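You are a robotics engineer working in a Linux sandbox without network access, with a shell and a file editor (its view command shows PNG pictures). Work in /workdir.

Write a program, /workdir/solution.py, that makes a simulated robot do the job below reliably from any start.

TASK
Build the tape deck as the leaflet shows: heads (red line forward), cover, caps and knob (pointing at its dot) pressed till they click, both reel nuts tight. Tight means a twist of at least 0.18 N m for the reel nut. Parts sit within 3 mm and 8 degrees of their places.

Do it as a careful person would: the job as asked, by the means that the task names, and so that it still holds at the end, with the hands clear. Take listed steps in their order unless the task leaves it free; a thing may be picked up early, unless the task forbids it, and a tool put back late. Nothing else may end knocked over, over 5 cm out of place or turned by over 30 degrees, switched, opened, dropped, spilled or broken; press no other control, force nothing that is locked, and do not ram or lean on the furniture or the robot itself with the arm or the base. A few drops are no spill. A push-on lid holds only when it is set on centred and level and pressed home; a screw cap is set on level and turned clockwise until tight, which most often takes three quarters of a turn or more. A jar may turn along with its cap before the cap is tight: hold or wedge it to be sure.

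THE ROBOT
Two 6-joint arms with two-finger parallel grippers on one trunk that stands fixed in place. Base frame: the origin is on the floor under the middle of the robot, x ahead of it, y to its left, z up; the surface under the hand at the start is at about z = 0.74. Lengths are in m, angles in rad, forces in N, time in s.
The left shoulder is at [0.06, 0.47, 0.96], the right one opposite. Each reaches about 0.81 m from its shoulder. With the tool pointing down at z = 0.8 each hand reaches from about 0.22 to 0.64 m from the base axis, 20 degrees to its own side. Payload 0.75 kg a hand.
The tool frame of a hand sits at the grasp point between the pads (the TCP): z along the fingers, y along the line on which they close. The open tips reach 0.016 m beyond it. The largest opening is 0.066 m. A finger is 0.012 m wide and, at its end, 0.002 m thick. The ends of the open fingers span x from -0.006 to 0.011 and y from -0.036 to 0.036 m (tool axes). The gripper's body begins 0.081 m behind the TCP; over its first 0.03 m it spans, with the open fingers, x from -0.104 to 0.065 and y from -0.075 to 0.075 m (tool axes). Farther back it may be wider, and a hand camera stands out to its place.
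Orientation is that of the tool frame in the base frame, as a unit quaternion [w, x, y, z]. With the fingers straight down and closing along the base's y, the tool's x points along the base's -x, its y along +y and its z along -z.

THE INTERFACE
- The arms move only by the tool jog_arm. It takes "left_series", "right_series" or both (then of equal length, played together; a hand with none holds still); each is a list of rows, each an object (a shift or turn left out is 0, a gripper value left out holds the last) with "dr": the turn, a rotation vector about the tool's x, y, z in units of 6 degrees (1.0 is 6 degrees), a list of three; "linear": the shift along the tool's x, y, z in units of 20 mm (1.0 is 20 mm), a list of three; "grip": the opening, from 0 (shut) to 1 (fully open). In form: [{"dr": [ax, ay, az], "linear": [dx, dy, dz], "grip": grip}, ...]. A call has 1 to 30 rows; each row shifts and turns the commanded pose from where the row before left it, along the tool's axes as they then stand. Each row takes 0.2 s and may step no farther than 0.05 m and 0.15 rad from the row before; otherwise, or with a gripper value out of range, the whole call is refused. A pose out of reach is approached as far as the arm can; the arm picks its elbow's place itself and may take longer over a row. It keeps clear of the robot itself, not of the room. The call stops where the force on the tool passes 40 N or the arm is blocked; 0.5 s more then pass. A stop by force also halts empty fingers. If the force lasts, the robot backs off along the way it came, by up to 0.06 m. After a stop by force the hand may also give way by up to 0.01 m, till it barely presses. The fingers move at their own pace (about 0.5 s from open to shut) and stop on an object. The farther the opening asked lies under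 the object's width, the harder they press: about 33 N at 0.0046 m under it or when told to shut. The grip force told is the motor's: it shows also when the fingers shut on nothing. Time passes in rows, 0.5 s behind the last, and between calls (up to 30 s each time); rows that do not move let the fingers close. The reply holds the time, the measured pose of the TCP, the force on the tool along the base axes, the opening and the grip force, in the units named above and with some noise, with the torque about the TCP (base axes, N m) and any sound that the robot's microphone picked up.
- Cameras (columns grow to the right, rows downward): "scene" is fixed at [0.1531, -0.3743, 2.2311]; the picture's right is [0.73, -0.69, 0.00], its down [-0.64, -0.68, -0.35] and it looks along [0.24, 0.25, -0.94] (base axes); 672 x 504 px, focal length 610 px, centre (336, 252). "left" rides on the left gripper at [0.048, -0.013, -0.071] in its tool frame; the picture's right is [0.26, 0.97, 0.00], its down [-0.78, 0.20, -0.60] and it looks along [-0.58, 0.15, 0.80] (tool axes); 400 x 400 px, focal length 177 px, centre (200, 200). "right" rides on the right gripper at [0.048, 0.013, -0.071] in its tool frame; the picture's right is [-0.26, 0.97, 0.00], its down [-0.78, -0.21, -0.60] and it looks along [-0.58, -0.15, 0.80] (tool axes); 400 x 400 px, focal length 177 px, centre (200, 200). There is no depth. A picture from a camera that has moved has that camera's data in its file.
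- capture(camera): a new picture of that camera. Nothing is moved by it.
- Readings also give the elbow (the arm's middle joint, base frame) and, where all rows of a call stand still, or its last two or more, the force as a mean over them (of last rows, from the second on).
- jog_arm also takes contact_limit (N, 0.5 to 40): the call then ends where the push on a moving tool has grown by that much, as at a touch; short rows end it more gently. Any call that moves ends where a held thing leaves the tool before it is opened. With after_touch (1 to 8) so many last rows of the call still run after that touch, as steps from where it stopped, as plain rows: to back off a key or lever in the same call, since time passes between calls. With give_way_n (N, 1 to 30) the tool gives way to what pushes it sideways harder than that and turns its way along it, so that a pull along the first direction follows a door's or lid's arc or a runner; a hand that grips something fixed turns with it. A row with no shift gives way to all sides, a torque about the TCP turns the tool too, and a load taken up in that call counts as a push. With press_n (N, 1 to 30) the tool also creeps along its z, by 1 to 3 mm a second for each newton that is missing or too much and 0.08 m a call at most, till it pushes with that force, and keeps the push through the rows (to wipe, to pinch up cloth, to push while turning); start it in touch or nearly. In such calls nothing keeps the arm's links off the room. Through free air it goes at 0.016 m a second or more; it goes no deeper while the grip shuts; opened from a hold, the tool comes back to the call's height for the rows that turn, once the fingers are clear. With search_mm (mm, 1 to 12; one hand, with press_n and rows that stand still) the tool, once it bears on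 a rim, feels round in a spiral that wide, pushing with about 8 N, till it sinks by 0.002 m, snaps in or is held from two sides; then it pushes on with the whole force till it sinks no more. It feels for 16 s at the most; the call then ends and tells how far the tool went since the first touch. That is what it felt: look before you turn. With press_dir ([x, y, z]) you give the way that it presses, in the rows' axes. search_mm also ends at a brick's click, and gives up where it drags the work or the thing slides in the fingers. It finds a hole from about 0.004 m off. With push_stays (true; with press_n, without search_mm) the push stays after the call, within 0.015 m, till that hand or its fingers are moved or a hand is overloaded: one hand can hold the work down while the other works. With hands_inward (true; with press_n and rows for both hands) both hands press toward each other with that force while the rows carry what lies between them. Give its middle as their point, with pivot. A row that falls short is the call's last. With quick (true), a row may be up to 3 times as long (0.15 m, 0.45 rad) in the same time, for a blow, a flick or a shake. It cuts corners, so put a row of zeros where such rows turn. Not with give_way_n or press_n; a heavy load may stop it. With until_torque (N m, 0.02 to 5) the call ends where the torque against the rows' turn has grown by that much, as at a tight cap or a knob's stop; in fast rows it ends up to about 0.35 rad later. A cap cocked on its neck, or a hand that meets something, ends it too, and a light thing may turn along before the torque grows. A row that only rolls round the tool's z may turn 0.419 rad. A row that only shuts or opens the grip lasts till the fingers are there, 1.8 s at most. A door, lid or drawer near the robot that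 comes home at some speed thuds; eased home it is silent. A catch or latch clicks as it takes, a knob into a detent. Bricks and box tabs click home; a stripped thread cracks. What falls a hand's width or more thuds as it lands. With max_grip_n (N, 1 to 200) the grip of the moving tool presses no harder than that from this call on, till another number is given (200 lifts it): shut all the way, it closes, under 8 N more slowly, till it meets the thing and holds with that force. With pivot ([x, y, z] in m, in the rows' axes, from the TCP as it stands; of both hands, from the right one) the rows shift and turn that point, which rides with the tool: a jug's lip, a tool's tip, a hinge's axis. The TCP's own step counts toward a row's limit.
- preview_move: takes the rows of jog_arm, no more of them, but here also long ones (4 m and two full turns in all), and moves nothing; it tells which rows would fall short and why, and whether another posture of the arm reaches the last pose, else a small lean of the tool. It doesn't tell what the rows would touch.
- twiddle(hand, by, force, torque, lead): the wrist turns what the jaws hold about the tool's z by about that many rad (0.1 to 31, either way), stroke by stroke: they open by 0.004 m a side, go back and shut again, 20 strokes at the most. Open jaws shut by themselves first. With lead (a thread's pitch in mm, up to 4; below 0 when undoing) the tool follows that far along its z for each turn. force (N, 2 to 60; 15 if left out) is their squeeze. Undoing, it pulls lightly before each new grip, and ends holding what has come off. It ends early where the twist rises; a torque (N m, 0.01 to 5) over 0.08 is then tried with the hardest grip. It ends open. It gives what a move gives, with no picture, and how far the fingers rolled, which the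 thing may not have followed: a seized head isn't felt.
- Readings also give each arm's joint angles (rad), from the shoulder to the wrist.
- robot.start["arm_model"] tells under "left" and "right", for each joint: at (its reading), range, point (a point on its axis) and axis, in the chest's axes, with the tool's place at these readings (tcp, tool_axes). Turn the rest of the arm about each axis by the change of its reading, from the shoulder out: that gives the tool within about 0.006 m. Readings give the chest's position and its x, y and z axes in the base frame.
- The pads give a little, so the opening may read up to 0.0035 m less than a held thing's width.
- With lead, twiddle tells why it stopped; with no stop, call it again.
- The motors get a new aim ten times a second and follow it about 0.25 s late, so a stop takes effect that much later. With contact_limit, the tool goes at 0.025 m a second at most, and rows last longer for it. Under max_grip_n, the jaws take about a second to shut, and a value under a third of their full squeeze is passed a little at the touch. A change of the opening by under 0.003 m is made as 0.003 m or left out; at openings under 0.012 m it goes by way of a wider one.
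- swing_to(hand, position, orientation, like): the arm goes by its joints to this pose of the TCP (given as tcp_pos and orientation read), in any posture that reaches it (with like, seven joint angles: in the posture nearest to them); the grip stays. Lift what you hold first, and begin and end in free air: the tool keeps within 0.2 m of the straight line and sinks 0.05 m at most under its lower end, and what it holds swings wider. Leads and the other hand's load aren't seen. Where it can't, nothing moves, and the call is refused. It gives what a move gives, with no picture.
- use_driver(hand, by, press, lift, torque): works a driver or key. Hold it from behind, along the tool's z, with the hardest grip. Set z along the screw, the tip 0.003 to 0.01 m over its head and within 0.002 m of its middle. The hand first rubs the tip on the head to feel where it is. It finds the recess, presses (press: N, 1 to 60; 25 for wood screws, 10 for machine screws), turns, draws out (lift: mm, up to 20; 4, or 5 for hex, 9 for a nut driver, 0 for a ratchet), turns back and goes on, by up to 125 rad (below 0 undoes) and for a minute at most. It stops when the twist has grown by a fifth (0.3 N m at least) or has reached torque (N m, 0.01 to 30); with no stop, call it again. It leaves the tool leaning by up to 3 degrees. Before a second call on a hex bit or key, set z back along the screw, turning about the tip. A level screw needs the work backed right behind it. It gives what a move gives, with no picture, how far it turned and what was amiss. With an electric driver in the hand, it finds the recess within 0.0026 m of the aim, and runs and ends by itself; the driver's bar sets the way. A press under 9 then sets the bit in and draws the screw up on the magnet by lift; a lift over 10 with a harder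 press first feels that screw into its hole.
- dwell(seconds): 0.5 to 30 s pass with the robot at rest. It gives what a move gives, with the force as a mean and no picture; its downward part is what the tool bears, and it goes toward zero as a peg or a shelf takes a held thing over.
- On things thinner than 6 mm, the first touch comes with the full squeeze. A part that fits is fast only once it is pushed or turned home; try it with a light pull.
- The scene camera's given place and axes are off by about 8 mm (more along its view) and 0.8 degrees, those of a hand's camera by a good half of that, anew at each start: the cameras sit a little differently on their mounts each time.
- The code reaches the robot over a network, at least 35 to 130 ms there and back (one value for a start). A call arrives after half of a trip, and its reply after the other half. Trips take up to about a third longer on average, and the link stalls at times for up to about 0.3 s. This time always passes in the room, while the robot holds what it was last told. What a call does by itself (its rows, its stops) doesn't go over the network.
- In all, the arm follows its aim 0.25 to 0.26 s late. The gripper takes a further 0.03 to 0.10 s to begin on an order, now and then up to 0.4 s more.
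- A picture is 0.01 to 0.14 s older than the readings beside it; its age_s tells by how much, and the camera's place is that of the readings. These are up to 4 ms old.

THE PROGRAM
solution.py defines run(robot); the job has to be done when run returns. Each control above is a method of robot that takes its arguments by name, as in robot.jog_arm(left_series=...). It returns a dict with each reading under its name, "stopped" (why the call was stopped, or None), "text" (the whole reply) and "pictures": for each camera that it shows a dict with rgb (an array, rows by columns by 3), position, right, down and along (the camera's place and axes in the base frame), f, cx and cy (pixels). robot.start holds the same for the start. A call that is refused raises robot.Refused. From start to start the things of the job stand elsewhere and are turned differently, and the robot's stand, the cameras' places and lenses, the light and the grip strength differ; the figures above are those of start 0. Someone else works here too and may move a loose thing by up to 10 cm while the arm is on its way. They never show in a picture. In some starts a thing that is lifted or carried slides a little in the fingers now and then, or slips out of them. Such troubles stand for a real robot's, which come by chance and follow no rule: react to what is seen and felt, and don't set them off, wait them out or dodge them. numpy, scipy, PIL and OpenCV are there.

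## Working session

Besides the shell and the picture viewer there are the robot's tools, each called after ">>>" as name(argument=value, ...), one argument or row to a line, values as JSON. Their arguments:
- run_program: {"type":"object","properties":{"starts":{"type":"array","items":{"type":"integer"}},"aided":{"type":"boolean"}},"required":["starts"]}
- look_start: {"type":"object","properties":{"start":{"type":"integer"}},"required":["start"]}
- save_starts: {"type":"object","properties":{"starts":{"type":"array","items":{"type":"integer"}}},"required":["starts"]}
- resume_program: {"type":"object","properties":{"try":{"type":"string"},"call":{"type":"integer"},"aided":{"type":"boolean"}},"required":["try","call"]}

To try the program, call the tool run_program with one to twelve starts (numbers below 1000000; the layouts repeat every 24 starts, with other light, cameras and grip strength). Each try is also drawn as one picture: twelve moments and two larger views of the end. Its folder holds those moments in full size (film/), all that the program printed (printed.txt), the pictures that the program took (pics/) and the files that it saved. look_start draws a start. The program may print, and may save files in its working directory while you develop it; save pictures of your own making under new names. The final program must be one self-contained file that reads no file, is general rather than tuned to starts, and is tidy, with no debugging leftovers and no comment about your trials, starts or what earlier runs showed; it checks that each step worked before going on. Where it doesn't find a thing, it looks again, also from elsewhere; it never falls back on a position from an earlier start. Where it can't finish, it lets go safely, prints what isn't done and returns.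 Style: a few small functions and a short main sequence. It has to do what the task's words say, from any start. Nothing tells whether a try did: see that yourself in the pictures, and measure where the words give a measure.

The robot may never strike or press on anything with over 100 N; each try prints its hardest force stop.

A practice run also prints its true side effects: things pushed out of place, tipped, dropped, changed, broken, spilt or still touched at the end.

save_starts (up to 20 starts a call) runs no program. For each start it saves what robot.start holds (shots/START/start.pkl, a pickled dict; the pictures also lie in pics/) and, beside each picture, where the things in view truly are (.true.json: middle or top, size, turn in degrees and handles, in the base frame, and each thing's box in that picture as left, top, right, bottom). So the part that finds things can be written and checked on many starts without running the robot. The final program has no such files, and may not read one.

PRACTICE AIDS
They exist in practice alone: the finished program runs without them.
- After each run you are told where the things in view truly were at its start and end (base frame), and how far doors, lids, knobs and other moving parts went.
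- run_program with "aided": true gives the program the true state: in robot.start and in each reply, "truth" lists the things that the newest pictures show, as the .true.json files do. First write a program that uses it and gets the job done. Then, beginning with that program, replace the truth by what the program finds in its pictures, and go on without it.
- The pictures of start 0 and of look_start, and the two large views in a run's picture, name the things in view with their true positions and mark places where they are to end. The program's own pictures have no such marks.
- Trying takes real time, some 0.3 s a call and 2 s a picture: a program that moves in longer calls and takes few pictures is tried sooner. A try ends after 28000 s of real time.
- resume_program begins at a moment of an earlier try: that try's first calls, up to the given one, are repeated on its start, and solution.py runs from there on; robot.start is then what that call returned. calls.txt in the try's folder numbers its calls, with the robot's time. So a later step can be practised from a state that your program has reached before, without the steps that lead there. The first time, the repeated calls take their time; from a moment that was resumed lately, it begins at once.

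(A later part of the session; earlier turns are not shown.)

```bash
cd /workdir && cat src/a_base.py src/b_room.py src/i_steps.py
```

```text
"""Builds the tape deck with two arms, guided by their hand cameras.

All places are kept in the deck's frame: origin in the middle of its top plate, x to the back, y to the left, z up.
"""
from contextlib import suppress

import cv2
import numpy as np
from numpy.linalg import inv, norm
from scipy.ndimage import gaussian_filter1d
from scipy.spatial.transform import Rotation

cv2.setNumThreads(1)
MM, DEG = 1e-3, np.pi / 180
EX, EY, EZ = np.eye(3)
RANDOM = np.random.default_rng(0)


class Trouble(Exception):
    """Something did not work out and may be tried again."""


class Failure(Exception):
    """The job cannot go on."""


# ---------------------------------------------------------------- poses

def frame(R=np.eye(3), p=(0, 0, 0)):
    """Pose matrix (or a stack of them) from rotation and position."""
    R, p = np.asarray(R), np.asarray(p)
    M = np.zeros(np.broadcast_shapes(R.shape[:-2], p.shape[:-1]) + (4, 4))
    M[..., :3, :3], M[..., :3, 3], M[..., 3, 3] = R, p, 1
    return M


def turn(axis, angle):
    """Pose (or a stack of them) turned about a unit axis."""
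    K, a = np.cross(np.eye(3), axis), np.asarray(angle, float)[..., None, None]
    return frame(np.eye(3) + np.sin(a) * K + (1 - np.cos(a)) * (K @ K))


def shift(x=0., y=0., z=0.):
    return frame(p=np.stack(np.broadcast_arrays(x, y, z), -1))


def twist(x):
    """Pose from a shift and a rotation vector."""
    return frame(cv2.Rodrigues(np.array(x[3:6], float))[0], x[:3])


def untwist(M):
    return np.r_[M[:3, 3], Rotation.from_matrix(M[:3, :3]).as_rotvec()]


def place(M, points):
    return np.asarray(points) @ np.swapaxes(M[..., :3, :3], -1, -2) + (M[..., None, :3, 3] if M.ndim > 2 else M[:3, 3])


def unit(v):
    return v / (norm(v, axis=-1, keepdims=True) + 1e-12)


def angle_between(a, b):
    return np.arccos(np.clip((unit(a) * unit(b)).sum(-1), -1, 1))


def ramp(x, zero, one):
    return np.clip((x - zero) / (one - zero), 0, 1)


def grid(*axes):
    """All combinations of the axes' values, one flat array for each axis."""
    return [g.ravel() for g in np.meshgrid(*axes, indexing='ij')]


def slopes(function, x, step=1e-5):
    """Value and Jacobian of a vector function."""
    y = function(x)
    return y, np.stack([(function(x + d) - y) / step for d in np.eye(len(x)) * step], -1)


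# ---------------------------------------------------------------- kinematics (shoulder frame, right arm's signs)

ELBOW, FOREARM, HAND = np.array([.0595, 0, .3]), .3, .2
LOW = np.array([-1.6, -1.7, .25, -2.97, -1.65, -2.97])
HIGH = np.array([1.6, 1.17, 2.85, 2.97, 1.65, 2.97])


def links(q):
    """Poses of elbow and tool."""
    q = np.moveaxis(q, -1, 0)
    elbow = turn(EZ, q[0]) @ turn(EY, q[1]) @ frame(p=ELBOW)
    wrist = elbow @ turn(EY, q[2]) @ shift(z=FOREARM)
    return elbow, wrist @ turn(EZ, q[3]) @ turn(EY, q[4]) @ turn(EZ, q[5]) @ shift(z=HAND)


def strain(q):
    """Cost of a posture: a stretched elbow, a straight wrist or a joint near its limit."""
    cost = (2 * ramp(q[..., 2], .8, .3) + 2 * ramp(abs(q[..., 4]), .35, .1)
            + ramp(np.minimum(q - LOW, HIGH - q).min(-1), .2, 0))
    return np.nan_to_num(cost, nan=np.inf)


def forward(q):
    return links(q)[1]


def inverse(M):
    """Joint angles for both wrist postures, shape (..., 2, 6); NaN where out of reach."""
    w = M[..., :3, 3] - HAND * M[..., :3, 2]
    upper, bend = norm(ELBOW), np.arctan2(ELBOW[0], ELBOW[2])
    cos = ((w * w).sum(-1) - upper ** 2 - FOREARM ** 2) / (2 * upper * FOREARM)
    e = np.arccos(np.where(abs(cos) <= 1, cos, np.nan))
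    q1, q3 = np.arctan2(w[..., 1], w[..., 0]), e + bend
    q2 = (np.arctan2(norm(w[..., :2], axis=-1), w[..., 2]) - bend
          - np.arctan2(FOREARM * np.sin(e), upper + FOREARM * np.cos(e)))
    W = turn(EY, -q2 - q3) @ turn(EZ, -q1) @ M
    return np.stack([np.stack([q1, q2, q3, np.arctan2(s * W[..., 1, 2], s * W[..., 0, 2]),
                               s * np.arccos(np.clip(W[..., 2, 2], -1, 1)),
                               np.arctan2(s * W[..., 2, 1], -s * W[..., 2, 0])], -1) for s in (1, -1)], -2)


# ---------------------------------------------------------------- the deck, the gripper and room to move

PLATE = np.array([134.6, 161.7]) * MM
TABLE, TABLE_EDGE = -74.5 * MM, -235 * MM
GUIDE_POSTS, PINCH_POST, CAPSTAN = [(-40, 138), (-40, -138)], (-92, -94), (-69, -94)
SPINDLES, KNOB_SHAFT, SOCKETS = [(58, 80), (58, -80)], (-103, 124.5), [(-68, 49), (-68, 12), (-68, -25)]
OPEN, TIP, TIP_MIDDLE = 66 * MM, 15.5 * MM, 3 * MM


def box_points(xs, ys, zs, step=1000):
    """Points on the faces of a box given in mm."""
    axes = [np.linspace(a, b, int(np.ceil((b - a) / s)) + 1) for (a, b), s in zip((xs, ys, zs), np.broadcast_to(step, 3))]
    P = np.stack(grid(*axes), -1)
    return P[((P == P.min(0)) | (P == P.max(0))).any(1)] * MM


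def finger_points(width):
    """Points on both fingers at an opening, shape (2, n, 3)."""
    z = np.array([15.5, 12, 8, 3, -3, -10, -18, -27, -37, -50, -64])
    back = np.minimum(15.5 - z, 67)
    low, high, inner, outer = -2 - .38 * back, 8 + .3 * back, .08 * back, 2 + .39 * back
    P = np.concatenate([np.c_[low + a * (high - low), width / 2 / MM + y, z] for a in (0, .3, .7, 1) for y in (inner, outer)])
    return np.stack([P, P * [1, -1, 1]]) * MM


BODY = np.concatenate([box_points((-18, 18), (-75, 75), (-100, -76), (18, 14, 24)),
                       box_points((40, 65), (-28, 28), (-100, -80), (13, 14, 20)),
                       box_points((-35, 25), (-25, 25), (-220, -110), (60, 25, 28)),
                       place(shift(-.106, 0, -.099) @ turn(EY, 25 * DEG), box_points((0, 66), (-25, 25), (-25, 0), (17, 13, 25)))])
HULL = np.r_[BODY[::3], box_points((-35, 25), (-25, 25), (-230, -220)), finger_points(OPEN)[:, [11, 18, 20, 77, 84, 86]].reshape(-1, 3)]


def clear_of_self(tools):
    """Whether the gripper keeps off the arm's own column and platform, for tool poses in the shoulder's frame."""
    x, y, z = np.moveaxis(place(tools, HULL), -1, 0)
    column = x ** 2 + y ** 2 + np.maximum(z + .03, 0) ** 2
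    platform = np.maximum(x - .11, 0) ** 2 + np.maximum(z + .13, 0) ** 2
    return ((column > .11 ** 2) & (platform > .014 ** 2)).all(-1)


class Room:
    """Height maps of all that the gripper must keep off."""
    CELL, HALF = 1.5 * MM, np.array([.6, .85])

    def __init__(self, solids, roofs=()):
        """Solids are point sets, taken as their outlines from above at their greatest height; roofs have room below."""
        self.roofs, heights = roofs, np.full(np.int32(2 * self.HALF / self.CELL), TABLE, np.float32)
        for points in sorted(solids, key=lambda P: P[:, 2].max()):
            outline = cv2.convexHull(np.int32(((points[:, :2] + self.HALF) / self.CELL)[:, ::-1] * 16 - 8))
            cv2.fillConvexPoly(heights, outline, float(points[:, 2].max()), cv2.LINE_8, 4)
        self.maps = {k: cv2.dilate(heights, np.ones((2 * k + 1,) * 2)) for k in (0, 1, 2, 6)}

    def above(self, points, margin):
        """Height of points over what lies within a margin of so many cells."""
        x, y, z = (np.float32(points[..., k]) for k in range(3))
        heights = self.maps[margin]
        i, j = (np.clip(np.int32((a + np.float32(half)) / self.CELL), 0, n - 1) for a, half, n in zip((x, y), self.HALF, heights.shape))
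        free = z - heights.take(i * heights.shape[1] + j)
        for (a, b, level), radius, half in self.roofs:
            under = (x - a) ** 2 + (y - b) ** 2 < (radius + margin * self.CELL) ** 2
            free[under] = np.minimum(free[under], abs(z[under] - level) - half)
        return free

    def fingers(self, tools, width, margin=1):
        return self.above(place(tools, finger_points(width).reshape(-1, 3)), margin).min(-1)

    def body(self, tools, margin=2):
        return self.above(place(tools, BODY), margin).min(-1)

    def clearance(self, tools, width, load=None):
        """Least height of the gripper (and of the points it carries) over things, for each tool pose."""
        free = np.minimum(self.fingers(tools, width), self.body(tools))
        return free if load is None else np.minimum(free, self.above(place(tools, load), 1).min(-1))


def block(xs, ys, top):
    return box_points(xs, ys, (top - 1, top))


def disc(x, y, radius, top):
    a = np.arange(16) * np.pi / 8
    return np.c_[x + radius * np.cos(a), y + radius * np.sin(a), np.full(16, top)] * MM


DECK = ([block((-135, 135), (-170, 170), 0), block((-88, -48), (-46, 70), 10), disc(*CAPSTAN, 4, 25),
         disc(*KNOB_SHAFT, 3, 12)] + [disc(*p, 3, 33) for p in GUIDE_POSTS + [PINCH_POST]]
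        + [disc(*p, 4, 37) for p in SPINDLES])


# ---------------------------------------------------------------- the leaflet's steps

POSTS = GUIDE_POSTS + [PINCH_POST]
NUT_TIGHT = 37 * MM


class Step:
    """A kind of part, the place of its middle, how far it slides into that place (all mm), and whether it clicks."""

    def __init__(self, kind, spot, height, slide, clicks=False):
        self.kind, self.goal, self.slide, self.clicks = kind, frame(p=np.r_[spot, height] * MM), slide * MM, clicks
        self.poses = self.goal @ YAWS if kind in REELS else alike(kind, self.goal)
        self.home = NUT_TIGHT if kind == 'reel nut' else height * MM
        self.releases = np.array([-2.5, 0, 2.5] if clicks else [0, 1.5, 3] if slide < 20 else [0, 2.5, 5, 7.5]) * MM

    def askew(self, pose):
        """By what angle a part at this place is turned from how it belongs."""
        return angle_between(self.poses[:, :3, 0], pose[:3, 0]).min()


STEPS = ([Step(kind, socket, 20, 8, True) for kind, socket in zip(('erase head', 'record head', 'play head'), SOCKETS)]
         + [Step('cover', SOCKETS[1], 17.5, 30, True), Step('knob', KNOB_SHAFT, 10, 10.5, True)]
         + [Step('spacer', post, 5, 33) for post in POSTS]
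         + [Step(kind, post, 17, 23) for kind, post in zip(('guide roller', 'guide roller', 'pinch roller'), POSTS)]
         + [Step('cap', post, 30.5, 9, True) for post in POSTS]
         + [Step('reel table', spindle, 8, 37) for spindle in SPINDLES]
         + [Step(kind, spindle, 22, 21) for kind, spindle in zip(REELS, SPINDLES)]
         + [Step('reel nut', spindle, 44, 2.5) for spindle in SPINDLES])
```

```bash
cd /workdir && cat src/h_plan.py; cat dev/hooks.py dev/cfg.py dev/exp8.py dev/exp9.py dev/st.sh dev/j.sh
```

```text
# ---------------------------------------------------------------- choosing grasps

HOVER = 55 * MM
SPACE = np.array([5, 2.5]) * MM     # room left beside a part by the open fingers: as a rule, and at the least
REGRASP = 2.5
AT_TIP = shift(-TIP_MIDDLE, 0, -TIP)


class Grasps:
    """Tool poses in a part's frame, each with the width that it spans and its cost; at a rim they come from the side."""

    def __init__(self, frames, widths, costs=0., at_rim=False):
        self.frames, self.widths, self.costs, self.at_rim = frames, np.broadcast_to(widths, len(frames)), costs, at_rim


def flank_grasps(kind):
    """Fingers on two flanks, pitched about the line on which they close, and reaching more or less far down."""
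    shape = SHAPES[kind]
    sides = {'knob': turn(EZ, np.arange(0, 360, 15) * DEG), 'cover': shift(z=14 * MM) @ YAWS[[9, 27]]}.get(kind, YAWS[:1])
    if kind.endswith('head'):
        sides = np.r_[YAWS[::9], shift(z=-4 * MM) @ turn(EX, [np.pi / 2, -np.pi / 2])]
    side, pitch, depth = grid(range(len(sides)), np.arange(-180, 180, 7.5 if shape.is_round else 10) * DEG, [-.3, .1, .4, .7])
    frames = sides[side] @ turn(EY, np.pi + pitch) @ shift(z=depth * min(shape.size[2] / 2, .01)) @ AT_TIP
    widths = shape.size[0] if shape.is_round else np.ptp(frames[:, :3, 1] @ shape.hull.T, axis=1)
    return Grasps(frames, widths, .7 - depth + 3 * (abs(frames[:, 2, 1]) > .5) * (1.7 - depth))


def hub_grasps(kind):
    """The fingertips in two of a reel's windows, as deep as the tape lets them, on either side of its hub."""
    depth = 2 * MM if kind == 'full reel' else 5 * MM
    spin, pitch = grid([0, np.pi], np.arange(-50, 51, 5) * DEG)
    corner = shift(x=5 * MM * np.clip(pitch / (25 * DEG), -1, 1))
    return Grasps(shift(1.2 * depth + MM, 0, 6 * MM - depth) @ turn(EZ, spin) @ turn(EY, np.pi + pitch) @ corner @ AT_TIP, 42 * MM)


def rim_grasps():
    """A reel's rim between the fingers, best at a spoke; they slope down towards the hub to keep the hand off the table."""
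    spin, slope, side = grid(np.arange(-60, 60, 5) * DEG, np.radians([25, 29, 33, 38]), [np.pi / 2, -np.pi / 2])
    width = 12 * MM * (1 + np.sin(slope)) / np.cos(slope)
    frames = (turn(EZ, np.pi + spin) @ shift(-63.5 * MM, 0, -6 * MM) @ turn(EY, np.pi / 2 + slope)
              @ shift(-width / 2, 0, 12 * MM) @ turn(EZ, side) @ AT_TIP)
    return Grasps(frames, width, 3 * slope + ramp(abs(spin), 5 * DEG, 20 * DEG), True)


def rim_holds():
    """How the reel lies between the fingers once it is lifted, its far side drooping a little."""
    frames = shift(-42 * MM, 0, 2 * MM) @ turn(EY, 93 * DEG) @ turn(EZ, [np.pi / 2, -np.pi / 2]) @ AT_TIP
    return Grasps(frames, 12 * MM, at_rim=True)


def fingertip_pushes():
    """The shut fingers with their lowest corner just over a point."""
    pitch, roll = grid(np.arange(-45, 46, 7.5) * DEG, np.radians([-30, -15, 0, 15, 30]))
    frames = shift(z=3 * MM) @ turn(EX, roll) @ turn(EY, np.pi + pitch) @ shift(x=4 * MM * np.sign(pitch)) @ AT_TIP
    return Grasps(frames, 0., 3 * abs(roll))


def spun(pose):
    """The turn about a round part's axis that brings its y level."""
    return turn(EZ, np.arctan2(pose[2, 1], pose[2, 0]))


def alike(kind, pose):
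    """All poses in which the part looks and works the same."""
    if not SHAPES[kind].is_round or kind == 'knob':
        return pose[None]
    if kind in REELS:
        return pose @ YAWS[::12]
    poses = pose @ spun(pose) @ YAWS
    return poses if kind in ONE_WAY_UP or pose[2, 2] > .9 else np.r_[poses, poses @ turn(EX, np.pi)]


class Reaches:
    """How the arm can get at a part in each of some poses with each of some grasps."""

    def __init__(self, arm, poses, grasps, room, slantwise=False, load=None):
        """The hand comes and goes from above or, if it may, slantwise along its fingers; load is the part's hull."""
        self.arm, self.grasps, self.poses, self.room = arm, grasps, poses, room
        size = len(poses), len(grasps.frames)
        self.cost, self.q = np.full(size, np.inf), np.zeros(size + (6,), np.float32)
        self.way, self.space = np.zeros(size + (3,), np.float32), np.zeros(size)
        steep = (poses[:, 2, :3] @ grasps.frames[:, :3, 2].T < -.42) & (abs(poses[:, 2, :3] @ grasps.frames[:, :3, 1].T) < .55)
        wrists = grasps.frames[:, :3, 3] - HAND * grasps.frames[:, :3, 2]
        near = np.array([norm(place(pose, wrists) - arm.cal[:3], axis=1) < norm(ELBOW) + FOREARM + .01 for pose in poses])
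        options = np.argwhere(near & (steep | grasps.at_rim))
        for batch in np.array_split(options, len(options) // 1000 + 1):
            for slanted_way in [True] if grasps.at_rim else [False, True][:1 + slantwise]:
                self.consider(*batch.T, slanted_way, load)

    def posture(self, tools, ways):
        """The better wrist posture for each tool pose and the way to it, with its cost."""
        q = self.arm.solve(tools)
        cost = strain(q)
        for way in [ways, EZ][:1 + self.grasps.at_rim]:
            over = self.arm.solve(frame(p=HOVER * way) @ tools)
            cost = np.maximum(cost, strain(over)) + np.where(abs(q - over).max(-1) < .7, 0, np.inf)
        return q[np.arange(len(q)), cost.argmin(1)], cost.min(1)

    def leeway(self, tools, ways, width, loads):
        """The space that the fingers have beside the part on their way; zero where something is in that way."""
        room, i, space = self.room, np.arange(len(tools)), np.zeros(len(tools))
        for height in (0, .01, .02, .035, HOVER):
            lift = frame(p=height * ways[i])
            free = room.fingers(lift @ tools[i], OPEN if height == HOVER else width + 2 * SPACE[1])
            if height in (0, HOVER):
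                free = np.minimum(free, room.clearance(lift @ tools[i], width))
            if loads is not None and height:
                free = np.minimum(free, room.above(place(lift, loads[i]), 0).min(-1))
            i = i[free > MM]
        roomy = np.min([room.fingers(frame(p=h * ways[i]) @ tools[i], width + 2 * SPACE[0], 2) for h in (0, .015)], 0) > MM
        space[i] = np.where(roomy, *SPACE)
        return space

    def consider(self, p, g, slantwise, load):
        tools = self.poses[p] @ self.grasps.frames[g]
        ways = -tools[:, :3, 2] if slantwise else np.broadcast_to(EZ, (len(p), 3))
        q, cost = self.posture(tools, ways)
        if not self.grasps.at_rim:
            gaze = angle_between(-tools[:, 2, :3], self.arm.mount()[:3, 2])
            cost += 2.4 * (1 + tools[:, 2, 2]) + 4 * abs(tools[:, 2, 1]) + .3 * gaze ** 2 + slantwise
        space = np.zeros(len(p))
        for width in np.unique(self.grasps.widths.round(4)):
            i = np.nonzero((cost < self.cost[p, g]) & (abs(self.grasps.widths[g] - width) < 1e-4))[0]
            space[i] = self.leeway(tools[i], ways[i], width, None if load is None else place(self.poses[p[i]], load))
        cost += np.select([space == SPACE[0], space > 0], [0, 1.2], np.inf)
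        cost[space > 0] += ramp(self.room.body(tools[space > 0], 6), .012, 0)
        i = cost < self.cost[p, g]
        self.cost[p[i], g[i]], self.q[p[i], g[i]], self.way[p[i], g[i]], self.space[p[i], g[i]] = cost[i], q[i], ways[i], space[i]

    def best(self, extra=0.):
        """The cheapest move, given what else each pose or grasp costs."""
        total = self.cost + extra
        return Move(self, np.unravel_index(total.argmin(), total.shape), total.min())


class Move:
    """One way for an arm to get at a part; the empty hand comes and goes along way."""

    def __init__(self, reaches, index, cost):
        self.arm, self.cost, self.pose, self.q = reaches.arm, cost, reaches.poses[index[0]].copy(), np.float64(reaches.q[index])
        self.grasp, self.width = reaches.grasps.frames[index[1]], reaches.grasps.widths[index[1]]
        self.way, self.opening = reaches.way[index], self.width + 2 * reaches.space[index]
        self.at_rim = reaches.grasps.at_rim

    def tool(self, offset=np.zeros(3)):
        return frame(p=offset) @ self.pose @ self.grasp


def cheapest(moves):
    return min(moves, key=lambda move: move.cost)


def free_places(part, room, arms, yaws):
    """Spots to put a part down, near it or within both arms' reach, and at which of the yaws it has room there."""
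    half = part.shape.size[:2] / 2 + 5 * MM
    x, y = grid(np.arange(TABLE_EDGE, .2, .01), np.arange(-.6, .61, .01))
    spots = np.c_[x, y, np.where(over_deck(np.c_[x, y]), 0, TABLE)]
    footprints = place(yaws, box_points(*np.c_[-half, half] / MM, (0, 0), 10))
    level = np.array([(abs(room.above(spots[:, None] + F, 2)) < MM).all(1) & (x + F[:, 0].min() > TABLE_EDGE + .012)
                      for F in footprints]).T
    crowding = sum(ramp(room.above(spots[:, None] + circle(half[0] + r, 20), 2), 0, -r - .005).mean(1) for r in (.005, .02, .04))
    left, right = (np.maximum(norm(spots[:, :2] - arm.cal[:2], axis=1), .5) for arm in arms)
    distances = [norm(spots[:, :2] - part.middle[:2], axis=1), np.maximum(left, right) + over_deck(spots),
                 np.maximum(left, right + .06), np.maximum(left + .06, right), np.maximum(left, right) + ~over_deck(spots)]
    chosen = np.unique([np.where(level.any(1), d + .25 * crowding - .03 * level.mean(1), np.inf).argmin() for d in distances])
    return spots[chosen], level[chosen]


def stop_ways(part):
    """The ways in which a part may be put down between two grasps, upright first."""
    ways = rests(part.kind)
    if part.kind.endswith('head'):
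        return [ways[1], *ways[3:]]
    if part.pose[2, 2] > .9 or part.kind in REELS:
        return ways[:1]
    spin = inv(spun(part.pose)) if part.kind == 'knob' else np.eye(4)
    return ways[:1] + [lying(part.shape, turn(EY, angle) @ spin) for angle in (np.pi / 2, -np.pi / 2)]


class Plan:
    """The cheapest ways to bring a part to its goal, putting it down between grasps where one grasp won't do."""

    def __init__(self, arms, part, step, room, whim=0.):
        """With whim, chance has a say among grasps that are nearly as good as the best."""
        self.arms, self.part, self.room, self.whim, self.stops = arms, part, room, whim, None
        self.grasps = hub_grasps(part.kind) if part.kind in REELS else flank_grasps(part.kind)
        self.goals = [shift(z=h) @ step.poses for h in step.releases]
        if part.kind == 'full reel' and part.on_stand():
            self.grasps, self.goals = rim_holds(), [shift(z=h * MM) @ step.poses for h in (11.5, 12.5, 13.5)]
        self.onward = {arm: self.to_goal(arm, self.grasps, self.goals[::2])[0] for arm in arms}

    def to_goal(self, arm, grasps, goals):
        """What it costs each grasp to end at the goal or just above it, and the best move of all."""
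        options = [(Reaches(arm, poses, grasps, self.room), 250 * (poses[0, 2, 3] - goals[0][0, 2, 3])) for poses in goals]
        return np.min([r.cost.min(0) + extra for r, extra in options], 0), cheapest(r.best(extra) for r, extra in options)

    def add_stops(self):
        """Works out, for places to put the part down, what it costs to go on from them."""
        ways, yaws = stop_ways(self.part), YAWS[::2]
        spots, level = free_places(self.part, self.room, self.arms, yaws)
        self.stops = np.concatenate([frame(p=spot) @ yaws @ way for spot in spots for way in ways])
        self.cramped = np.where(np.repeat(level, len(ways), 0), 0, np.inf).reshape(-1, 1)
        costs = {arm: Reaches(arm, self.stops, self.grasps, self.room).cost + self.cramped for arm in self.arms}
        for _ in range(3):
            self.after = REGRASP + np.min([(costs[a] + self.grasps.costs + self.onward[a]).min(1) for a in self.arms], 0)
            if len(self.goals[0]) > 1:
                upright = self.after.reshape(-1, len(yaws))[::len(ways)]
                upright[:] = upright.min(1, keepdims=True)
            for arm in self.arms:
                self.onward[arm] = np.minimum(self.onward[arm], (costs[arm] + self.after[:, None]).min(0))

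    def first_move(self):
        part, grasps = self.part, rim_grasps() if self.grasps.at_rim else self.grasps
        loose = part.shape.hull if part.middle[2] < TRAY + 2 * MM else None
        reaches = [Reaches(arm, alike(part.kind, part.pose), grasps, self.room, loose is not None, loose) for arm in self.arms]
        chance = self.whim * RANDOM.random(reaches[0].cost.shape) ** .1
        while True:
            move = cheapest(r.best(grasps.costs + chance + np.resize(self.onward[r.arm], len(grasps.frames))) for r in reaches)
            if self.stops is not None or grasps.at_rim or move.cost < 2 + REGRASP:
                break
            self.add_stops()
        return move

    def to_stop(self, arm, held):
        if self.stops is None:
            self.add_stops()
        after = np.minimum(self.after, 30)[:, None] + self.cramped
        return cheapest(Reaches(arm, shift(z=h) @ self.stops, held, self.room).best(after + 250 * h) for h in (0, 1.5 * MM, 3 * MM))

    def next_move(self, move, finish=True):
        """Where to take the part that is held as in that move, and whether that is its goal."""
        held = Grasps(move.grasp[None], move.width, at_rim=move.at_rim)
        final = best = self.to_goal(move.arm, held, self.goals)[1]
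        if not held.at_rim and (final.cost > 2 + REGRASP or self.stops is not None or not finish):
            best = cheapest([self.to_stop(move.arm, held)] + [final] * finish)
        if np.isinf(best.cost):
            raise Trouble(f'no place for the {self.part.kind}')
        return best, best is final


def touch_moves(arms, part, room, whim, leeway=0.):
    """The cheapest ways to set the shut fingertips on a part's top, within some leeway of its middle."""
    pushes, offsets, moves = fingertip_pushes(), np.r_[[[0, 0, 0]], circle(leeway, 6 * (leeway > 0))], []
    poses = np.concatenate(frame(p=np.r_[part.middle[:2], part.top()] + offsets)[:, None] @ YAWS)
    for arm in arms:
        reaches = Reaches(arm, poses, pushes, room, leeway > 0)
        cost = reaches.cost + pushes.costs + 2 * (np.arange(len(poses)) >= len(YAWS))[:, None]
        order = np.argsort(cost + whim * RANDOM.random(cost.shape), axis=None)[:min(150, np.isfinite(cost).sum())]
        moves += [Move(reaches, index, cost[index]) for index in zip(*np.unravel_index(order, cost.shape))]
    if not moves:
        raise Trouble('there is no way to get at it')
    return moves


def best_drag(plan):
    """A touch on a part and a free shift from there that makes the part easiest to grasp."""
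    part, room, offsets = plan.part, plan.room, circle(1, 24)[:, None] * np.arange(1, 16)[:, None] * .01
    moves, middles = touch_moves(plan.arms, part, room, 8, .3 * part.shape.size[0]), part.middle + offsets
    open_ground = ((room.above(offsets[:, :, None] + place(part.pose, .7 * part.shape.hull), 0) > 0).all(-1)
                   & (room.above(middles, 0) < .03) & (middles[..., 0] > TABLE_EDGE + .04))
    costs = []
    for move in moves:
        tools = frame(p=offsets) @ move.tool()
        free = (open_ground & (room.fingers(tools, 0) > 2 * MM) & (room.body(tools) > 7 * MM)
                & (abs(move.arm.solve(tools) - move.q).max(-1) < .8).any(-1))
        cost = np.where(free, move.cost + 6 * ramp(room.body(tools, 6), .025, .005), np.inf)
        costs.append(np.maximum.accumulate(cost, 1)[:, 2::3])
    possible = np.isfinite(costs).any(0)
    ends, costs = offsets[:, 2::3][possible], np.array(costs)[:, possible]
    if not len(ends):
        raise Trouble('it is hemmed in')
    poses = np.concatenate(frame(p=ends)[:, None] @ alike(part.kind, part.pose)[::3])
    ease = sum(np.exp(-(Reaches(arm, poses, plan.grasps, room).cost + plan.onward[arm]) / 2) for arm in plan.arms)
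    ease = ease.reshape(len(ends), -1).sum(1)
    if ease.any():
        worth = np.log(ease + 1e-30) - 15 * norm(ends, axis=1) - .5 * costs.min(0)
    else:
        worth = .5 * norm(ends, axis=1) - norm(part.middle + ends - moves[0].arm.cal[:3], axis=1)
    return moves[costs[:, worth.argmax()].argmin()], ends[worth.argmax()]


def screw_stroke(arms, pose, room):
    """The longest clockwise sweep round a nut, as the move that begins it and the joint angles along it."""
    grasps, options = flank_grasps('reel nut'), []
    poses = pose @ YAWS[::-1]
    for arm in arms:
        reaches = Reaches(arm, poses, grasps, room)
        for first, g in np.argwhere(np.isfinite(reaches.cost)):
            turns = (first + np.arange(13)) % len(poses)
            q, cost = reaches.q[turns, g], reaches.cost[turns, g]
            steps = np.argmin(np.r_[np.isfinite(cost[1:]) & (abs(np.diff(q, axis=0)).max(1) < .45), False])
            if steps:
                options.append((cost[:steps + 1].mean() + grasps.costs[g] + 20 / steps, reaches, (first, g), steps))
    if not options:
        raise Trouble('no way to turn the nut')
    cost, reaches, index, steps = min(options, key=lambda option: option[0])
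    return Move(reaches, index, cost), steps * 10 * DEG


# ==== development hooks
import pickle, time, sys, glob, os, traceback
np.set_printoptions(precision=2, suppress=True, linewidth=220)
_log = open('dev.txt', 'w'); _calls = open('jog.txt', 'w'); _meta = open('meta.pkl', 'wb'); _state = dict(n=0, clock=0, truth=None)
def say(*a): print('%4d %5.0f' % (_state['n'], _state['clock']), *a, file=_log, flush=True)
def note(**k): pickle.dump(dict(k, n=_state['n']), _meta); _meta.flush()
class Proxy:
    def __init__(self, robot): self.robot, self.start, self.Refused = robot, robot.start, robot.Refused
    def __getattr__(self, name):
        def call(**k):
            if _state['clock'] > _state.get('limit', 1e9): raise TimeoutError('dev time limit')
            r = getattr(self.robot, name)(**k); _state['n'] += 1; _state['clock'] = r.get('clock', _state['clock']); _state['truth'] = r.get('truth'); return r
        return call
_snap = Arm.snap
def _snap2(self):
    p = _snap(self); p.n = _state['n']
    note(pic=True, arm=self.name, q=p.q, width=p.width, f=p.focal, cal=self.cal, mount=self.nominal_mount, white=getattr(self, 'white', None), by=sys._getframe(1).f_code.co_name + '<' + sys._getframe(2).f_code.co_name, truth=_state['truth'])
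    return p
Arm.snap = _snap2
_jog = Arm.jog
def _jog2(self, rows, **o):
    try: r = _jog(self, rows, **o)
    except Trouble: _logjog(self, self.reply, rows, o); raise
    _logjog(self, r, rows, o); return r
def _logjog(self, r, rows, o):
    o = {k: v for k, v in o.items() if k not in ('press_dir', 'pivot')}
    print(_state['n'], r['clock'], self.name[0], sys._getframe(2).f_code.co_name, len(rows), o or '', r['stopped'] or '', 'q', np.round(self.q * 1e3).astype(int), 'tip', place(self.tool(), [TIP_MIDDLE, 0, TIP]) * 1e3, 'w %.1f' % (self.width * 1e3), 'F', r[self.name + '_force'], 'T', r[self.name + '_ft_torque'], 'G', r[self.name + '_grip_force'],
          '|', ' / '.join(l for l in r['text'].split('\n') if not l.startswith(('left_', 'right_', 'chest', 'clock'))), file=_calls, flush=True)
Arm.jog = _jog2
def _signature(rgb): return cv2.resize(np.float32(rgb), (32, 24), interpolation=cv2.INTER_AREA)
def save(job, name):
    pickle.dump(dict(sig=_state.get('sig'), n=_state['n'], arms=[{k: v for k, v in a.__dict__.items() if k in ('cal', 'doubt', 'nominal_mount', 'white', 'lag', 'opening', 'load', 'q', 'width')} for a in job.arms],
                     parts=[{k: v for k, v in p.__dict__.items() if k != 'shape'} for p in job.parts]), open(name, 'wb'))
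def load(job, D, moving=False):
    for a, d in zip(job.arms, D['arms']): a.__dict__.update({k: v for k, v in d.items() if moving or k in ('cal', 'doubt', 'nominal_mount', 'white')})
    job.parts = []
    for d in D['parts']: p = Part(d['kind'], d['pose'], d['score']); p.__dict__.update(d); job.parts.append(p)
def begin(robot):
    """A job after its survey, from an earlier run of this start if there is one."""
    sig = _signature(robot.start['pictures']['scene']['rgb']); job = Bench(Proxy(robot))
    for f in sorted(glob.glob('/workdir/runs/*/inspected.pkl'))[::-1] * CACHE + sorted(glob.glob('/workdir/runs/*/stock.pkl'))[::-1] * CACHE:
        g = os.path.dirname(f) + '/pics/000_scene.png'
        if os.path.exists(g) and abs(_signature(cv2.imread(g)[..., ::-1]) - sig).mean() < .7:
            D = pickle.load(open(f, 'rb'))
            load(job, D); say('loaded', f); _state['start'] = int(f.split('start')[-1].split('/')[0])
            for a in job.arms: a.park(job.room())
            return job
    job.survey(); save(job, 'stock.pkl'); return job
_print = print
def print(*a, **k):
    if 'file' in k: _print(*a, **k)
    else: say('PRINT', *a)
RESUME, INSPECT, ONLY, CACHE, LIMIT, GO_ON = None, False, None, False, 450, True
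def inspect_all(bench):
    say('missing', missing(bench.parts))
    for kind in missing(bench.parts):
        bench.seek(kind)
    for p in sorted([p for p in bench.parts if p.kind not in FIXTURES and not p.checked], key=lambda p: p.middle[1]):
        if p in bench.parts:
            try:
                q = bench.inspect(p)
                if not q or q.kind != p.kind: say('LOST', p.kind); bench.seek(p.kind, p.middle)
            except Trouble as e: say('TROUBLE', e)
    say('missing', missing(bench.parts))
    save(bench, 'inspected.pkl')
def run(robot):
    try:
        first = 0
        if RESUME:
            folder = glob.glob('/workdir/runs/' + RESUME[0])[0]
            fake = Proxy(robot); fake.start = pickle.load(open('/workdir/shots/%d/start.pkl' % (int(folder.split('start')[-1]) % 24), 'rb'))
            bench = Bench(fake); D = pickle.load(open(folder + '/after%d.pkl' % RESUME[1], 'rb')); load(bench, D, True); _state['n'] = D['n']; first = RESUME[1] + 1
        else:
            bench = begin(robot)
            if INSPECT: _state['limit'] = 1500; inspect_all(bench)
        only = ONLY.get(_state.get('start')) if isinstance(ONLY, dict) else ONLY
        for i, step in list(enumerate(STEPS))[first:]:
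            if only and i not in only: continue
            say('=====', i, step.kind); _state['limit'] = _state['clock'] + (LIMIT + 400 if i > 17 else LIMIT)
            try:
                do_step(bench, step)
            except (Failure, TimeoutError) as e:
                say('FAILED', e); _print('FAILED', i, e); _state['limit'] = _state['clock'] + 60
                for arm in bench.arms: let_go(arm, bench.room())
                if not GO_ON: break
            save(bench, 'after%d.pkl' % i)
        _state['limit'] = _state['clock'] + 60
        for arm in bench.arms: arm.park(bench.room())
        say('END')
    except Exception as e:
        say(traceback.format_exc()); _print('CRASH', repr(e))
ONLY = {73: [4, 18, 19], 79: [4, 18, 19], 93: [0, 18, 19], 84: [1, 18, 19], 92: [3, 18, 19], 75: [5, 8, 18], 88: [1, 5, 8], 86: [1, 18, 19], 83: [4, 18, 19]}
CACHE = True
_pecks, _thread = PECKS, thread_on
def thread_on(nut, move, step):
    global PECKS
    a = RANDOM.random() * 7
    PECKS = np.r_[np.outer([3.5, 2.8, 2.1, 1.4, .7], [np.cos(a), np.sin(a), 0]) * MM, _pecks] if step is STEPS[18] else _pecks
    _thread(nut, move, step)
def tighten(bench, nut):
    raise Failure('skip')
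_do = do_step
def do_step(bench, step):
    try: _do(bench, step)
    except Failure as e:
        if str(e) != 'skip': raise
        for p in bench.parts:
            if p.kind == step.kind and norm(p.middle - step.goal[:3, 3]) < .01: p.fitted = True
    if step.kind == 'knob' and _state.get('start') in (73, 79):
        knob = [p for p in bench.parts if p.kind == 'knob'][0]; room = bench.room(knob); g = flank_grasps('knob')
        move = cheapest(Reaches(a, knob.pose[None], g, room).best(g.costs) for a in bench.arms); arm = move.arm
        bench.use(arm, room); arm.travel(arm.nearest(move.tool(HOVER * EZ), move.q), bench.room()); approach(move, knob.shape.hull); arm.grip(0)
        s = arm.tool(); r = arm.follow([arm.nearest(move.pose @ turn(EZ, a * DEG) @ move.grasp) for a in range(1, 16)], until_torque=.2)
        say('TURNED', untwist(arm.tool() @ inv(s))[3:] / DEG, r['stopped'], r[arm.name + '_ft_torque'])
        withdraw(move); bench.examine(knob, step)
#!/bin/sh
# st.sh run start step [grep -v pattern]
awk -v s="$3" '/=====/{on=($4==s)} on' /workdir/runs/0$1_start$2/dev.txt | grep -vE "${4:-identify|lined up|at grasp}" | sed -E 's/ +/ /g; s/\[ /[/g; s/ \]/]/g; s/np\.//g' | cut -c1-${5:-150}
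#!/bin/sh
# j.sh run start from to [width]
awk -v a=$3 -v b=$4 '$1>=a && $1<=b' /workdir/runs/0$1_start$2/jog.txt | sed -E 's/(left|right) joints allow[^]]*\]//; s/ +/ /g; s/\[ /[/g; s/ \]/]/g; s/the commanded pose is now the measured one//' | cut -c1-${5:-250}
```

```bash
cd /workdir && dev/st.sh 26 92 3 'identify|at grasp' 170; echo; dev/st.sh 26 88 1 'identify|at grasp' 170
```

```text
 2 6 ===== 3 cover
 11 27 orient cover 1 0.21 0.11
 11 27 inspected cover [-102.05 537.39 -57.] -> cover [-108.01 525.48 -57.] up [0. 0. 1.] score -0.11
 17 35 seek cover 3 [-145 455 -56] 1.53
 25 53 orient cover 0 0.00 0.00
 25 53 inspected cover [-145.34 455.09 -57.] -> cover [-145.59 454.93 -57.] up [0. 0. 1.] score 0.60
 33 69 orient cover 0 0.08 0.08
 33 69 inspected cover [-145.59 454.93 -57.] -> cover [-130.74 455.18 -57.] up [0. 0. 1.] score 0.37
 39 79 seek cover 3 [-101 508 -56] 1.48
 47 96 orient cover 0 0.06 0.06
 47 96 inspected cover [-101.03 508.02 -57.] -> cover [-101.48 506.44 -57.] up [0. 0. 1.] score 1.18
 56 116 orient cover 0 0.06 0.06
 56 116 inspected cover [-101.48 506.44 -57.] -> cover [-101.67 506.51 -57.] up [0. 0. 1.] score 1.30
 56 116 move left tool z [-0.09 -0.15 -0.98] x [-0.49 -0.86 0.17] way [0. 0. 1.] cost 4.9
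 58 120 hover cover score 1.72 moved [0.14 0.84 0.]
 66 131 gripped 46.0 of 48.0 miss in tool [1.11 -0.63 0.47 -1.65 4.22 0.1]
 68 132 gauge 1.56 was 1.35 shift [1.27 -0.01 -0.84] turn [-0. -0.18 -0.] w 46.0
 68 132 next False [-185. 160. -57.] up [0. 0. 1.] tool z [-0. -0.17 -0.98] cost 3.8
 70 136 gauge 1.39 was 0.93 shift [0.97 -0.01 -1.36] turn [0. 0.68 -0.] w 46.0
 76 145 lined up False [-0.1 -0.64 5.39]
 77 146 set down [-0.87 -0.52 -0.84]
 89 174 orient cover 0 0.00 0.00
 89 174 inspected cover [-185. 160. -57.] -> cover [-186.97 157.32 -57.] up [0. 0. 1.] score 1.30
 89 174 move right tool z [-0. -0.17 -0.98] x [-0. -0.98 0.17] way [0. 0. 1.] cost 0.2
 91 177 hover cover score 1.79 moved [0.36 -0.49 0.]
 98 187 gripped 46.0 of 48.0 miss in tool [-0.51 0.19 0.68 -6.49 -5.28 5.66]
 100 188 gauge 1.57 was 1.48 shift [-0.15 -0.05 -0.2] turn [0. 0.78 -0.] w 46.0
 100 188 next True [-68. 12. 15.] up [0. 0. 1.] tool z [0. 0.17 -0.98] cost 0.1
 102 194 gauge 1.23 was 1.13 shift [-0.17 -0.11 -0.17] turn [0. 0.73 0.] w 46.0
 106 200 lined up True [-0.2 -0.62 35.02]
 107 220 searched False [1.03 -0.71 0.96] None
 108 223 pressed True [2.45 0.14 -3.48] [-3.0, 0.6, 29.9]
 116 237 orient cover 1 0.00 -0.01
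 116 237 examined cover [-6.62 -0.8 3.17 0. 0. 0.49] score 0.77
 118 241 deck 1.00 [-0.34 0.08 -0. -0. 0. -2.27]
 126 259 orient cover 0 0.00 0.00
 126 259 inspected cover [-68. 12. 17.5] -> cover [-72.55 11.69 22.78] up [0.24 -0.01 0.97] score 1.26
 126 259 move right tool z [0.23 0.17 -0.96] x [-0.04 0.99 0.16] way [0. 0. 1.] cost 1.2
 128 262 hover cover score 1.37 moved [0.28 -0.57 0.]
 137 275 gripped 46.0 of 48.0 miss in tool [-0.45 0.29 0.02 4.23 2.89 5.13]
 139 276 gauge 1.18 was 1.02 shift [0.15 -0.12 -0.28] turn [-0. 0.17 -0.] w 46.0
 139 276 next True [-68. 12. 15.] up [0. 0. 1.] tool z [0. 0.17 -0.98] cost 0.1
 141 278 gauge 1.34 was 1.11 shift [0.18 -0.32 -0.58] turn [0. 0.34 0.] w 46.0
 144 282 lined up True [0.68 -0.17 34.55]
 145 294 searched False [1.7 0.15 0.93] sank
 146 298 pressed True [3.41 0.98 -8.05] [-2.3, -1.1, 23.9]
 154 312 orient cover 1 0.00 -0.00
 154 312 examined cover [-6.03 -1.09 2.6 0. 0. -2.16] score 0.56
 156 316 deck 1.00 [-0.39 0. 0. 0. -0. 0.23]
 164 334 orient cover 0 0.00 0.00
 164 334 inspected cover [-68. 12. 17.5] -> cover [-72.63 11.91 23.16] up [0.22 -0.01 0.97] score 1.25
 164 334 move right tool z [0.22 0.16 -0.96] x [-0.03 0.99 0.16] way [0. 0. 1.] cost 1.2
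 166 337 hover cover score 1.31 moved [0.39 -0.52 0.]
 171 344 gripped 46.0 of 48.0 miss in tool [-0.38 -1.34 -1.21 1.75 0.76 1.47]
 173 345 gauge 1.27 was 1.25 shift [0.04 -0.04 0.06] turn [0. 0.19 -0.] w 46.0
 173 345 next True [-68. 12. 15.] up [0. 0. 1.] tool z [0. 0.17 -0.98] cost 0.1
 175 347 gauge 1.35 was 1.33 shift [0.03 -0.03 0.03] turn [0. 0.04 -0.] w 46.0
 181 356 lined up False [-1.88 1.07 34.19]
 182 366 searched False [0.95 0.55 0.98] sank
 183 370 pressed True [2.77 1.55 -6.55] [-1.8, -3.0, 26.7]
 191 384 orient cover 1 0.00 -0.05
 191 384 examined cover [-6.11 0.7 3.37 0. 0. 5.18] score 0.50
 193 388 deck 1.00 [-0.22 0.06 -0. -0. 0. -0.1]
 201 406 orient cover 0 0.00 0.00
 201 406 inspected cover [-68. 12. 17.5] -> cover [-75.36 11.95 23.02] up [0.2 -0.01 0.98] score 1.26
 201 406 move right tool z [0.2 0.17 -0.97] x [-0.05 0.99 0.16] way [0. 0. 1.] cost 1.1
 203 409 hover cover score 1.22 moved [0.27 -0.51 0.]
 208 416 gripped 46.4 of 48.0 miss in tool [0.04 -0.81 0.08 4.1 -1.08 -3.41]
 210 417 gauge 1.17 was 1.12 shift [0.03 -0.01 0.4] turn [0. -0.37 0.] w 46.4
 210 417 next True [-68. 12. 15.] up [0. 0. 1.] tool z [0. 0.17 -0.98] cost 0.1
 212 418 gauge 1.29 was 1.23 shift [-0. 0.05 0.31] turn [-0. -0.22 -0.] w 46.4
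 215 423 lined up True [0.05 -0.43 34.35]
 216 432 searched False [0.63 -0.07 0.54] sank
 217 436 pressed True [2.7 1.09 -5.62] [-2.1, -0.2, 23.4]
 225 449 orient cover 1 0.00 -0.02
 225 449 examined cover [-5.95 0.78 1.52 0. 0. 4.86] score 0.58
 227 454 deck 1.00 [-0.25 -0.35 -0. -0. 0. -0.77]
 228 460 FAILED dev time limit

 2 6 ===== 1 record head
 10 23 orient record head 0 0.49 0.49
 10 23 inspected record head [-22.44 425.52 -64.5] -> record head [-21.72 425.8 -64.5] up [0. -1. 0.] score 1.54
 10 23 move left tool z [-0.48 -0.15 -0.87] x [0.83 0.25 -0.5] way [0. 0. 1.] cost 5.3
 12 33 hover record head score 1.18 moved [-1.27 0.94 0.]
 17 39 gripped 20.9 of 22.0 miss in tool [0.1 -0.12 -1.44 -7.8 -4.08 -2.8]
 19 40 orient record head 0 0.46 0.46
 19 40 gauge 1.14 was 0.79 shift [-0.97 0.01 0.18] turn [-0. 0.44 -0.] w 20.9
 19 40 next False [-115. 150. 18.] up [0. 0. 1.] tool z [-0.56 -0.66 -0.5] cost 4.3
 21 47 orient record head 0 0.28 0.28
 21 47 gauge 0.48 was 0.42 shift [-0.4 0. 0.2] turn [-0. 0.38 -0.] w 20.9
 23 50 lined up True [-0.14 0.64 3.31]
 24 51 set down [0.77 -0.2 -0.83]
 36 72 orient record head 0 0.53 0.53
 36 72 inspected record head [-115. 150. 18.] -> record head [-113.68 150.35 18.] up [0. 0. 1.] score 0.90
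 36 72 move right tool z [-0.14 0.11 -0.98] x [-0.77 0.62 0.17] way [0. 0. 1.] cost 0.5
 38 74 hover record head score 1.31 moved [0.24 0.45 0.]
 47 87 gripped 18.8 of 20.0 miss in tool [-0.17 -1. -0.63 0.53 3.52 2.16]
 49 89 orient record head 0 0.74 0.74
 49 89 gauge 0.94 was 0.63 shift [0.24 -0.02 -0.95] turn [-0. -11.38 -0.] SLID w 18.8
 49 89 next True [-68. 12. 17.5] up [0. 0. 1.] tool z [0.36 -0. -0.93] cost 0.2
 52 96 orient record head 0 0.66 0.66
 52 96 gauge 0.67 was 0.61 shift [1.16 0.01 -0.11] turn [0. 1.03 -0.] w 18.8
 55 101 lined up True [0.39 -0.4 12.02]
 56 118 searched False [-3.01 -0.32 5.55] None
 58 120 orient record head 0 0.61 0.61
 58 120 gauge 0.71 was 0.69 shift [-0.33 0.03 0.16] turn [-0. -0.07 0.] w 18.8
 61 124 lined up True [-0.57 0.04 12.26]
 62 142 searched False [-3. -1.07 5.09] None
 64 142 orient record head 0 0.66 0.66
 64 142 gauge 0.73 was 0.71 shift [-0.25 0.03 0.42] turn [-0. -0.12 0.] w 18.8
 67 147 lined up True [-0.28 -0.63 12.86]
 68 164 searched False [-2.7 -0.91 4.8] None
 69 168 pressed False [-1.77 -1.13 1.9] [-3.4, 0.6, 25.8]
 77 180 orient record head 0 0.05 0.05
 77 180 examined record head [-1.24 -4.58 4.64 0. 0. 2.65] score 0.42
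 79 184 deck 1.00 [-0.33 0.06 0. 0. 0. 0.33]
 87 201 orient record head 1 0.01 0.00
 87 201 inspected record head [-68. 12. 20.] -> record head [-67.48 4.3 22.56] up [0.02 -0.88 -0.48] score 0.99
 87 201 move right tool z [0.02 0.48 -0.88] x [0.07 0.88 0.48] way [0. 0. 1.] cost 5.3
 89 209 hover record head score 1.29 moved [-0.17 -0.37 0.]
 97 220 gripped 20.9 of 22.0 miss in tool [-0.41 0.61 0.76 1.8 1.46 11.75]
 99 222 orient record head 1 0.02 0.00
 99 222 gauge 0.78 was 0.65 shift [-0.15 -0. 0.75] turn [0. -5.21 0.] w 20.9
 99 222 next False [-5. 0. 10.] up [0. -1. 0.] tool z [-0. 0. -1.] cost 4.9
 102 230 orient record head 0 0.00 0.00
 102 230 gauge 0.80 was 0.66 shift [-0.55 -0.01 0.47] turn [0. -3.44 0.] w 20.9
 108 240 lined up False [0.41 1.01 5.86]
 109 241 set down [0.57 1.28 5.71]
 120 259 orient record head 0 0.41 0.41
 120 259 inspected record head [-5. 0. 10.] -> record head [-6.58 -22.41 10.36] up [0.18 -0.03 0.98] score 0.68
 120 259 move right tool z [0.06 0.17 -0.98] x [0.17 0.97 0.18] way [0. 0. 1.] cost 0.6
 122 263 hover record head score 1.20 moved [0.4 0.49 0.]
 131 276 gripped 18.8 of 20.0 miss in tool [0.38 0.56 -0.69 6.29 1.63 -1.99]
 133 277 orient record head 0 0.85 0.85
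 133 277 gauge 0.71 was 0.56 shift [0.8 -0.02 -3.25] turn [-0. 3.15 0.] w 18.8
 133 277 next True [-68. 12. 17.5] up [0. 0. 1.] tool z [-0. 0. -1.] cost 0.1
 136 286 orient record head 0 0.48 0.48
 136 286 gauge 0.42 was 0.34 shift [0.29 -0.07 -0.56] turn [-0. 3.01 0.] w 18.8
 139 291 lined up True [-0.1 -0.43 12.39]
 140 309 searched False [0.91 1.84 1.24] None
 141 312 pressed False [-1.45 1.87 -2.03] [1.2, -0.2, 28.8]
 149 324 orient record head 0 0.75 0.75
 149 324 examined record head [-4.1 -4.88 0.1 0. 0. 12.64] score 0.58
 151 330 deck 1.00 [-0.69 -0.26 0. 0. 0. 0.33]
 159 347 orient record head 2 0.79 0.12
 159 347 inspected record head [-68. 12. 20.] -> record head [-75.49 6.88 21.52] up [-1. 0.04 -0.07] score 1.07
 159 347 move right tool z [0.8 0.13 -0.59] x [0.57 0.14 0.81] way [0. 0. 1.] cost 2.6
 161 354 hover record head score 1.75 moved [0.14 -1.04 0.]
 168 364 gripped 18.8 of 20.0 miss in tool [-0.27 1.32 1.34 -1.75 -0.26 -1.97]
 170 365 orient record head 0 0.98 0.98
 170 365 gauge 1.48 was 1.07 shift [-1.56 0.04 0.5] turn [0. -4.18 0.] w 18.8
 170 365 next True [-68. 12. 20.] up [0. 0. 1.] tool z [0.64 0. -0.77] cost 1.7
 172 371 orient record head 0 0.65 0.65
 172 371 gauge 1.19 was 1.06 shift [-0.68 0.03 0.15] turn [0. 1.52 0.] w 18.8
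 178 381 lined up False [0.94 -0.24 14.49]
 179 398 searched False [-0.63 0.43 1.45] None
 180 402 pressed True [-0.57 0.47 -1.23] [-3.1, -2.9, 30.4]
 188 415 orient record head 0 0.86 0.86
 188 415 examined record head [0.38 -0.66 0.22 0. 0. -1.6] score 1.07
```

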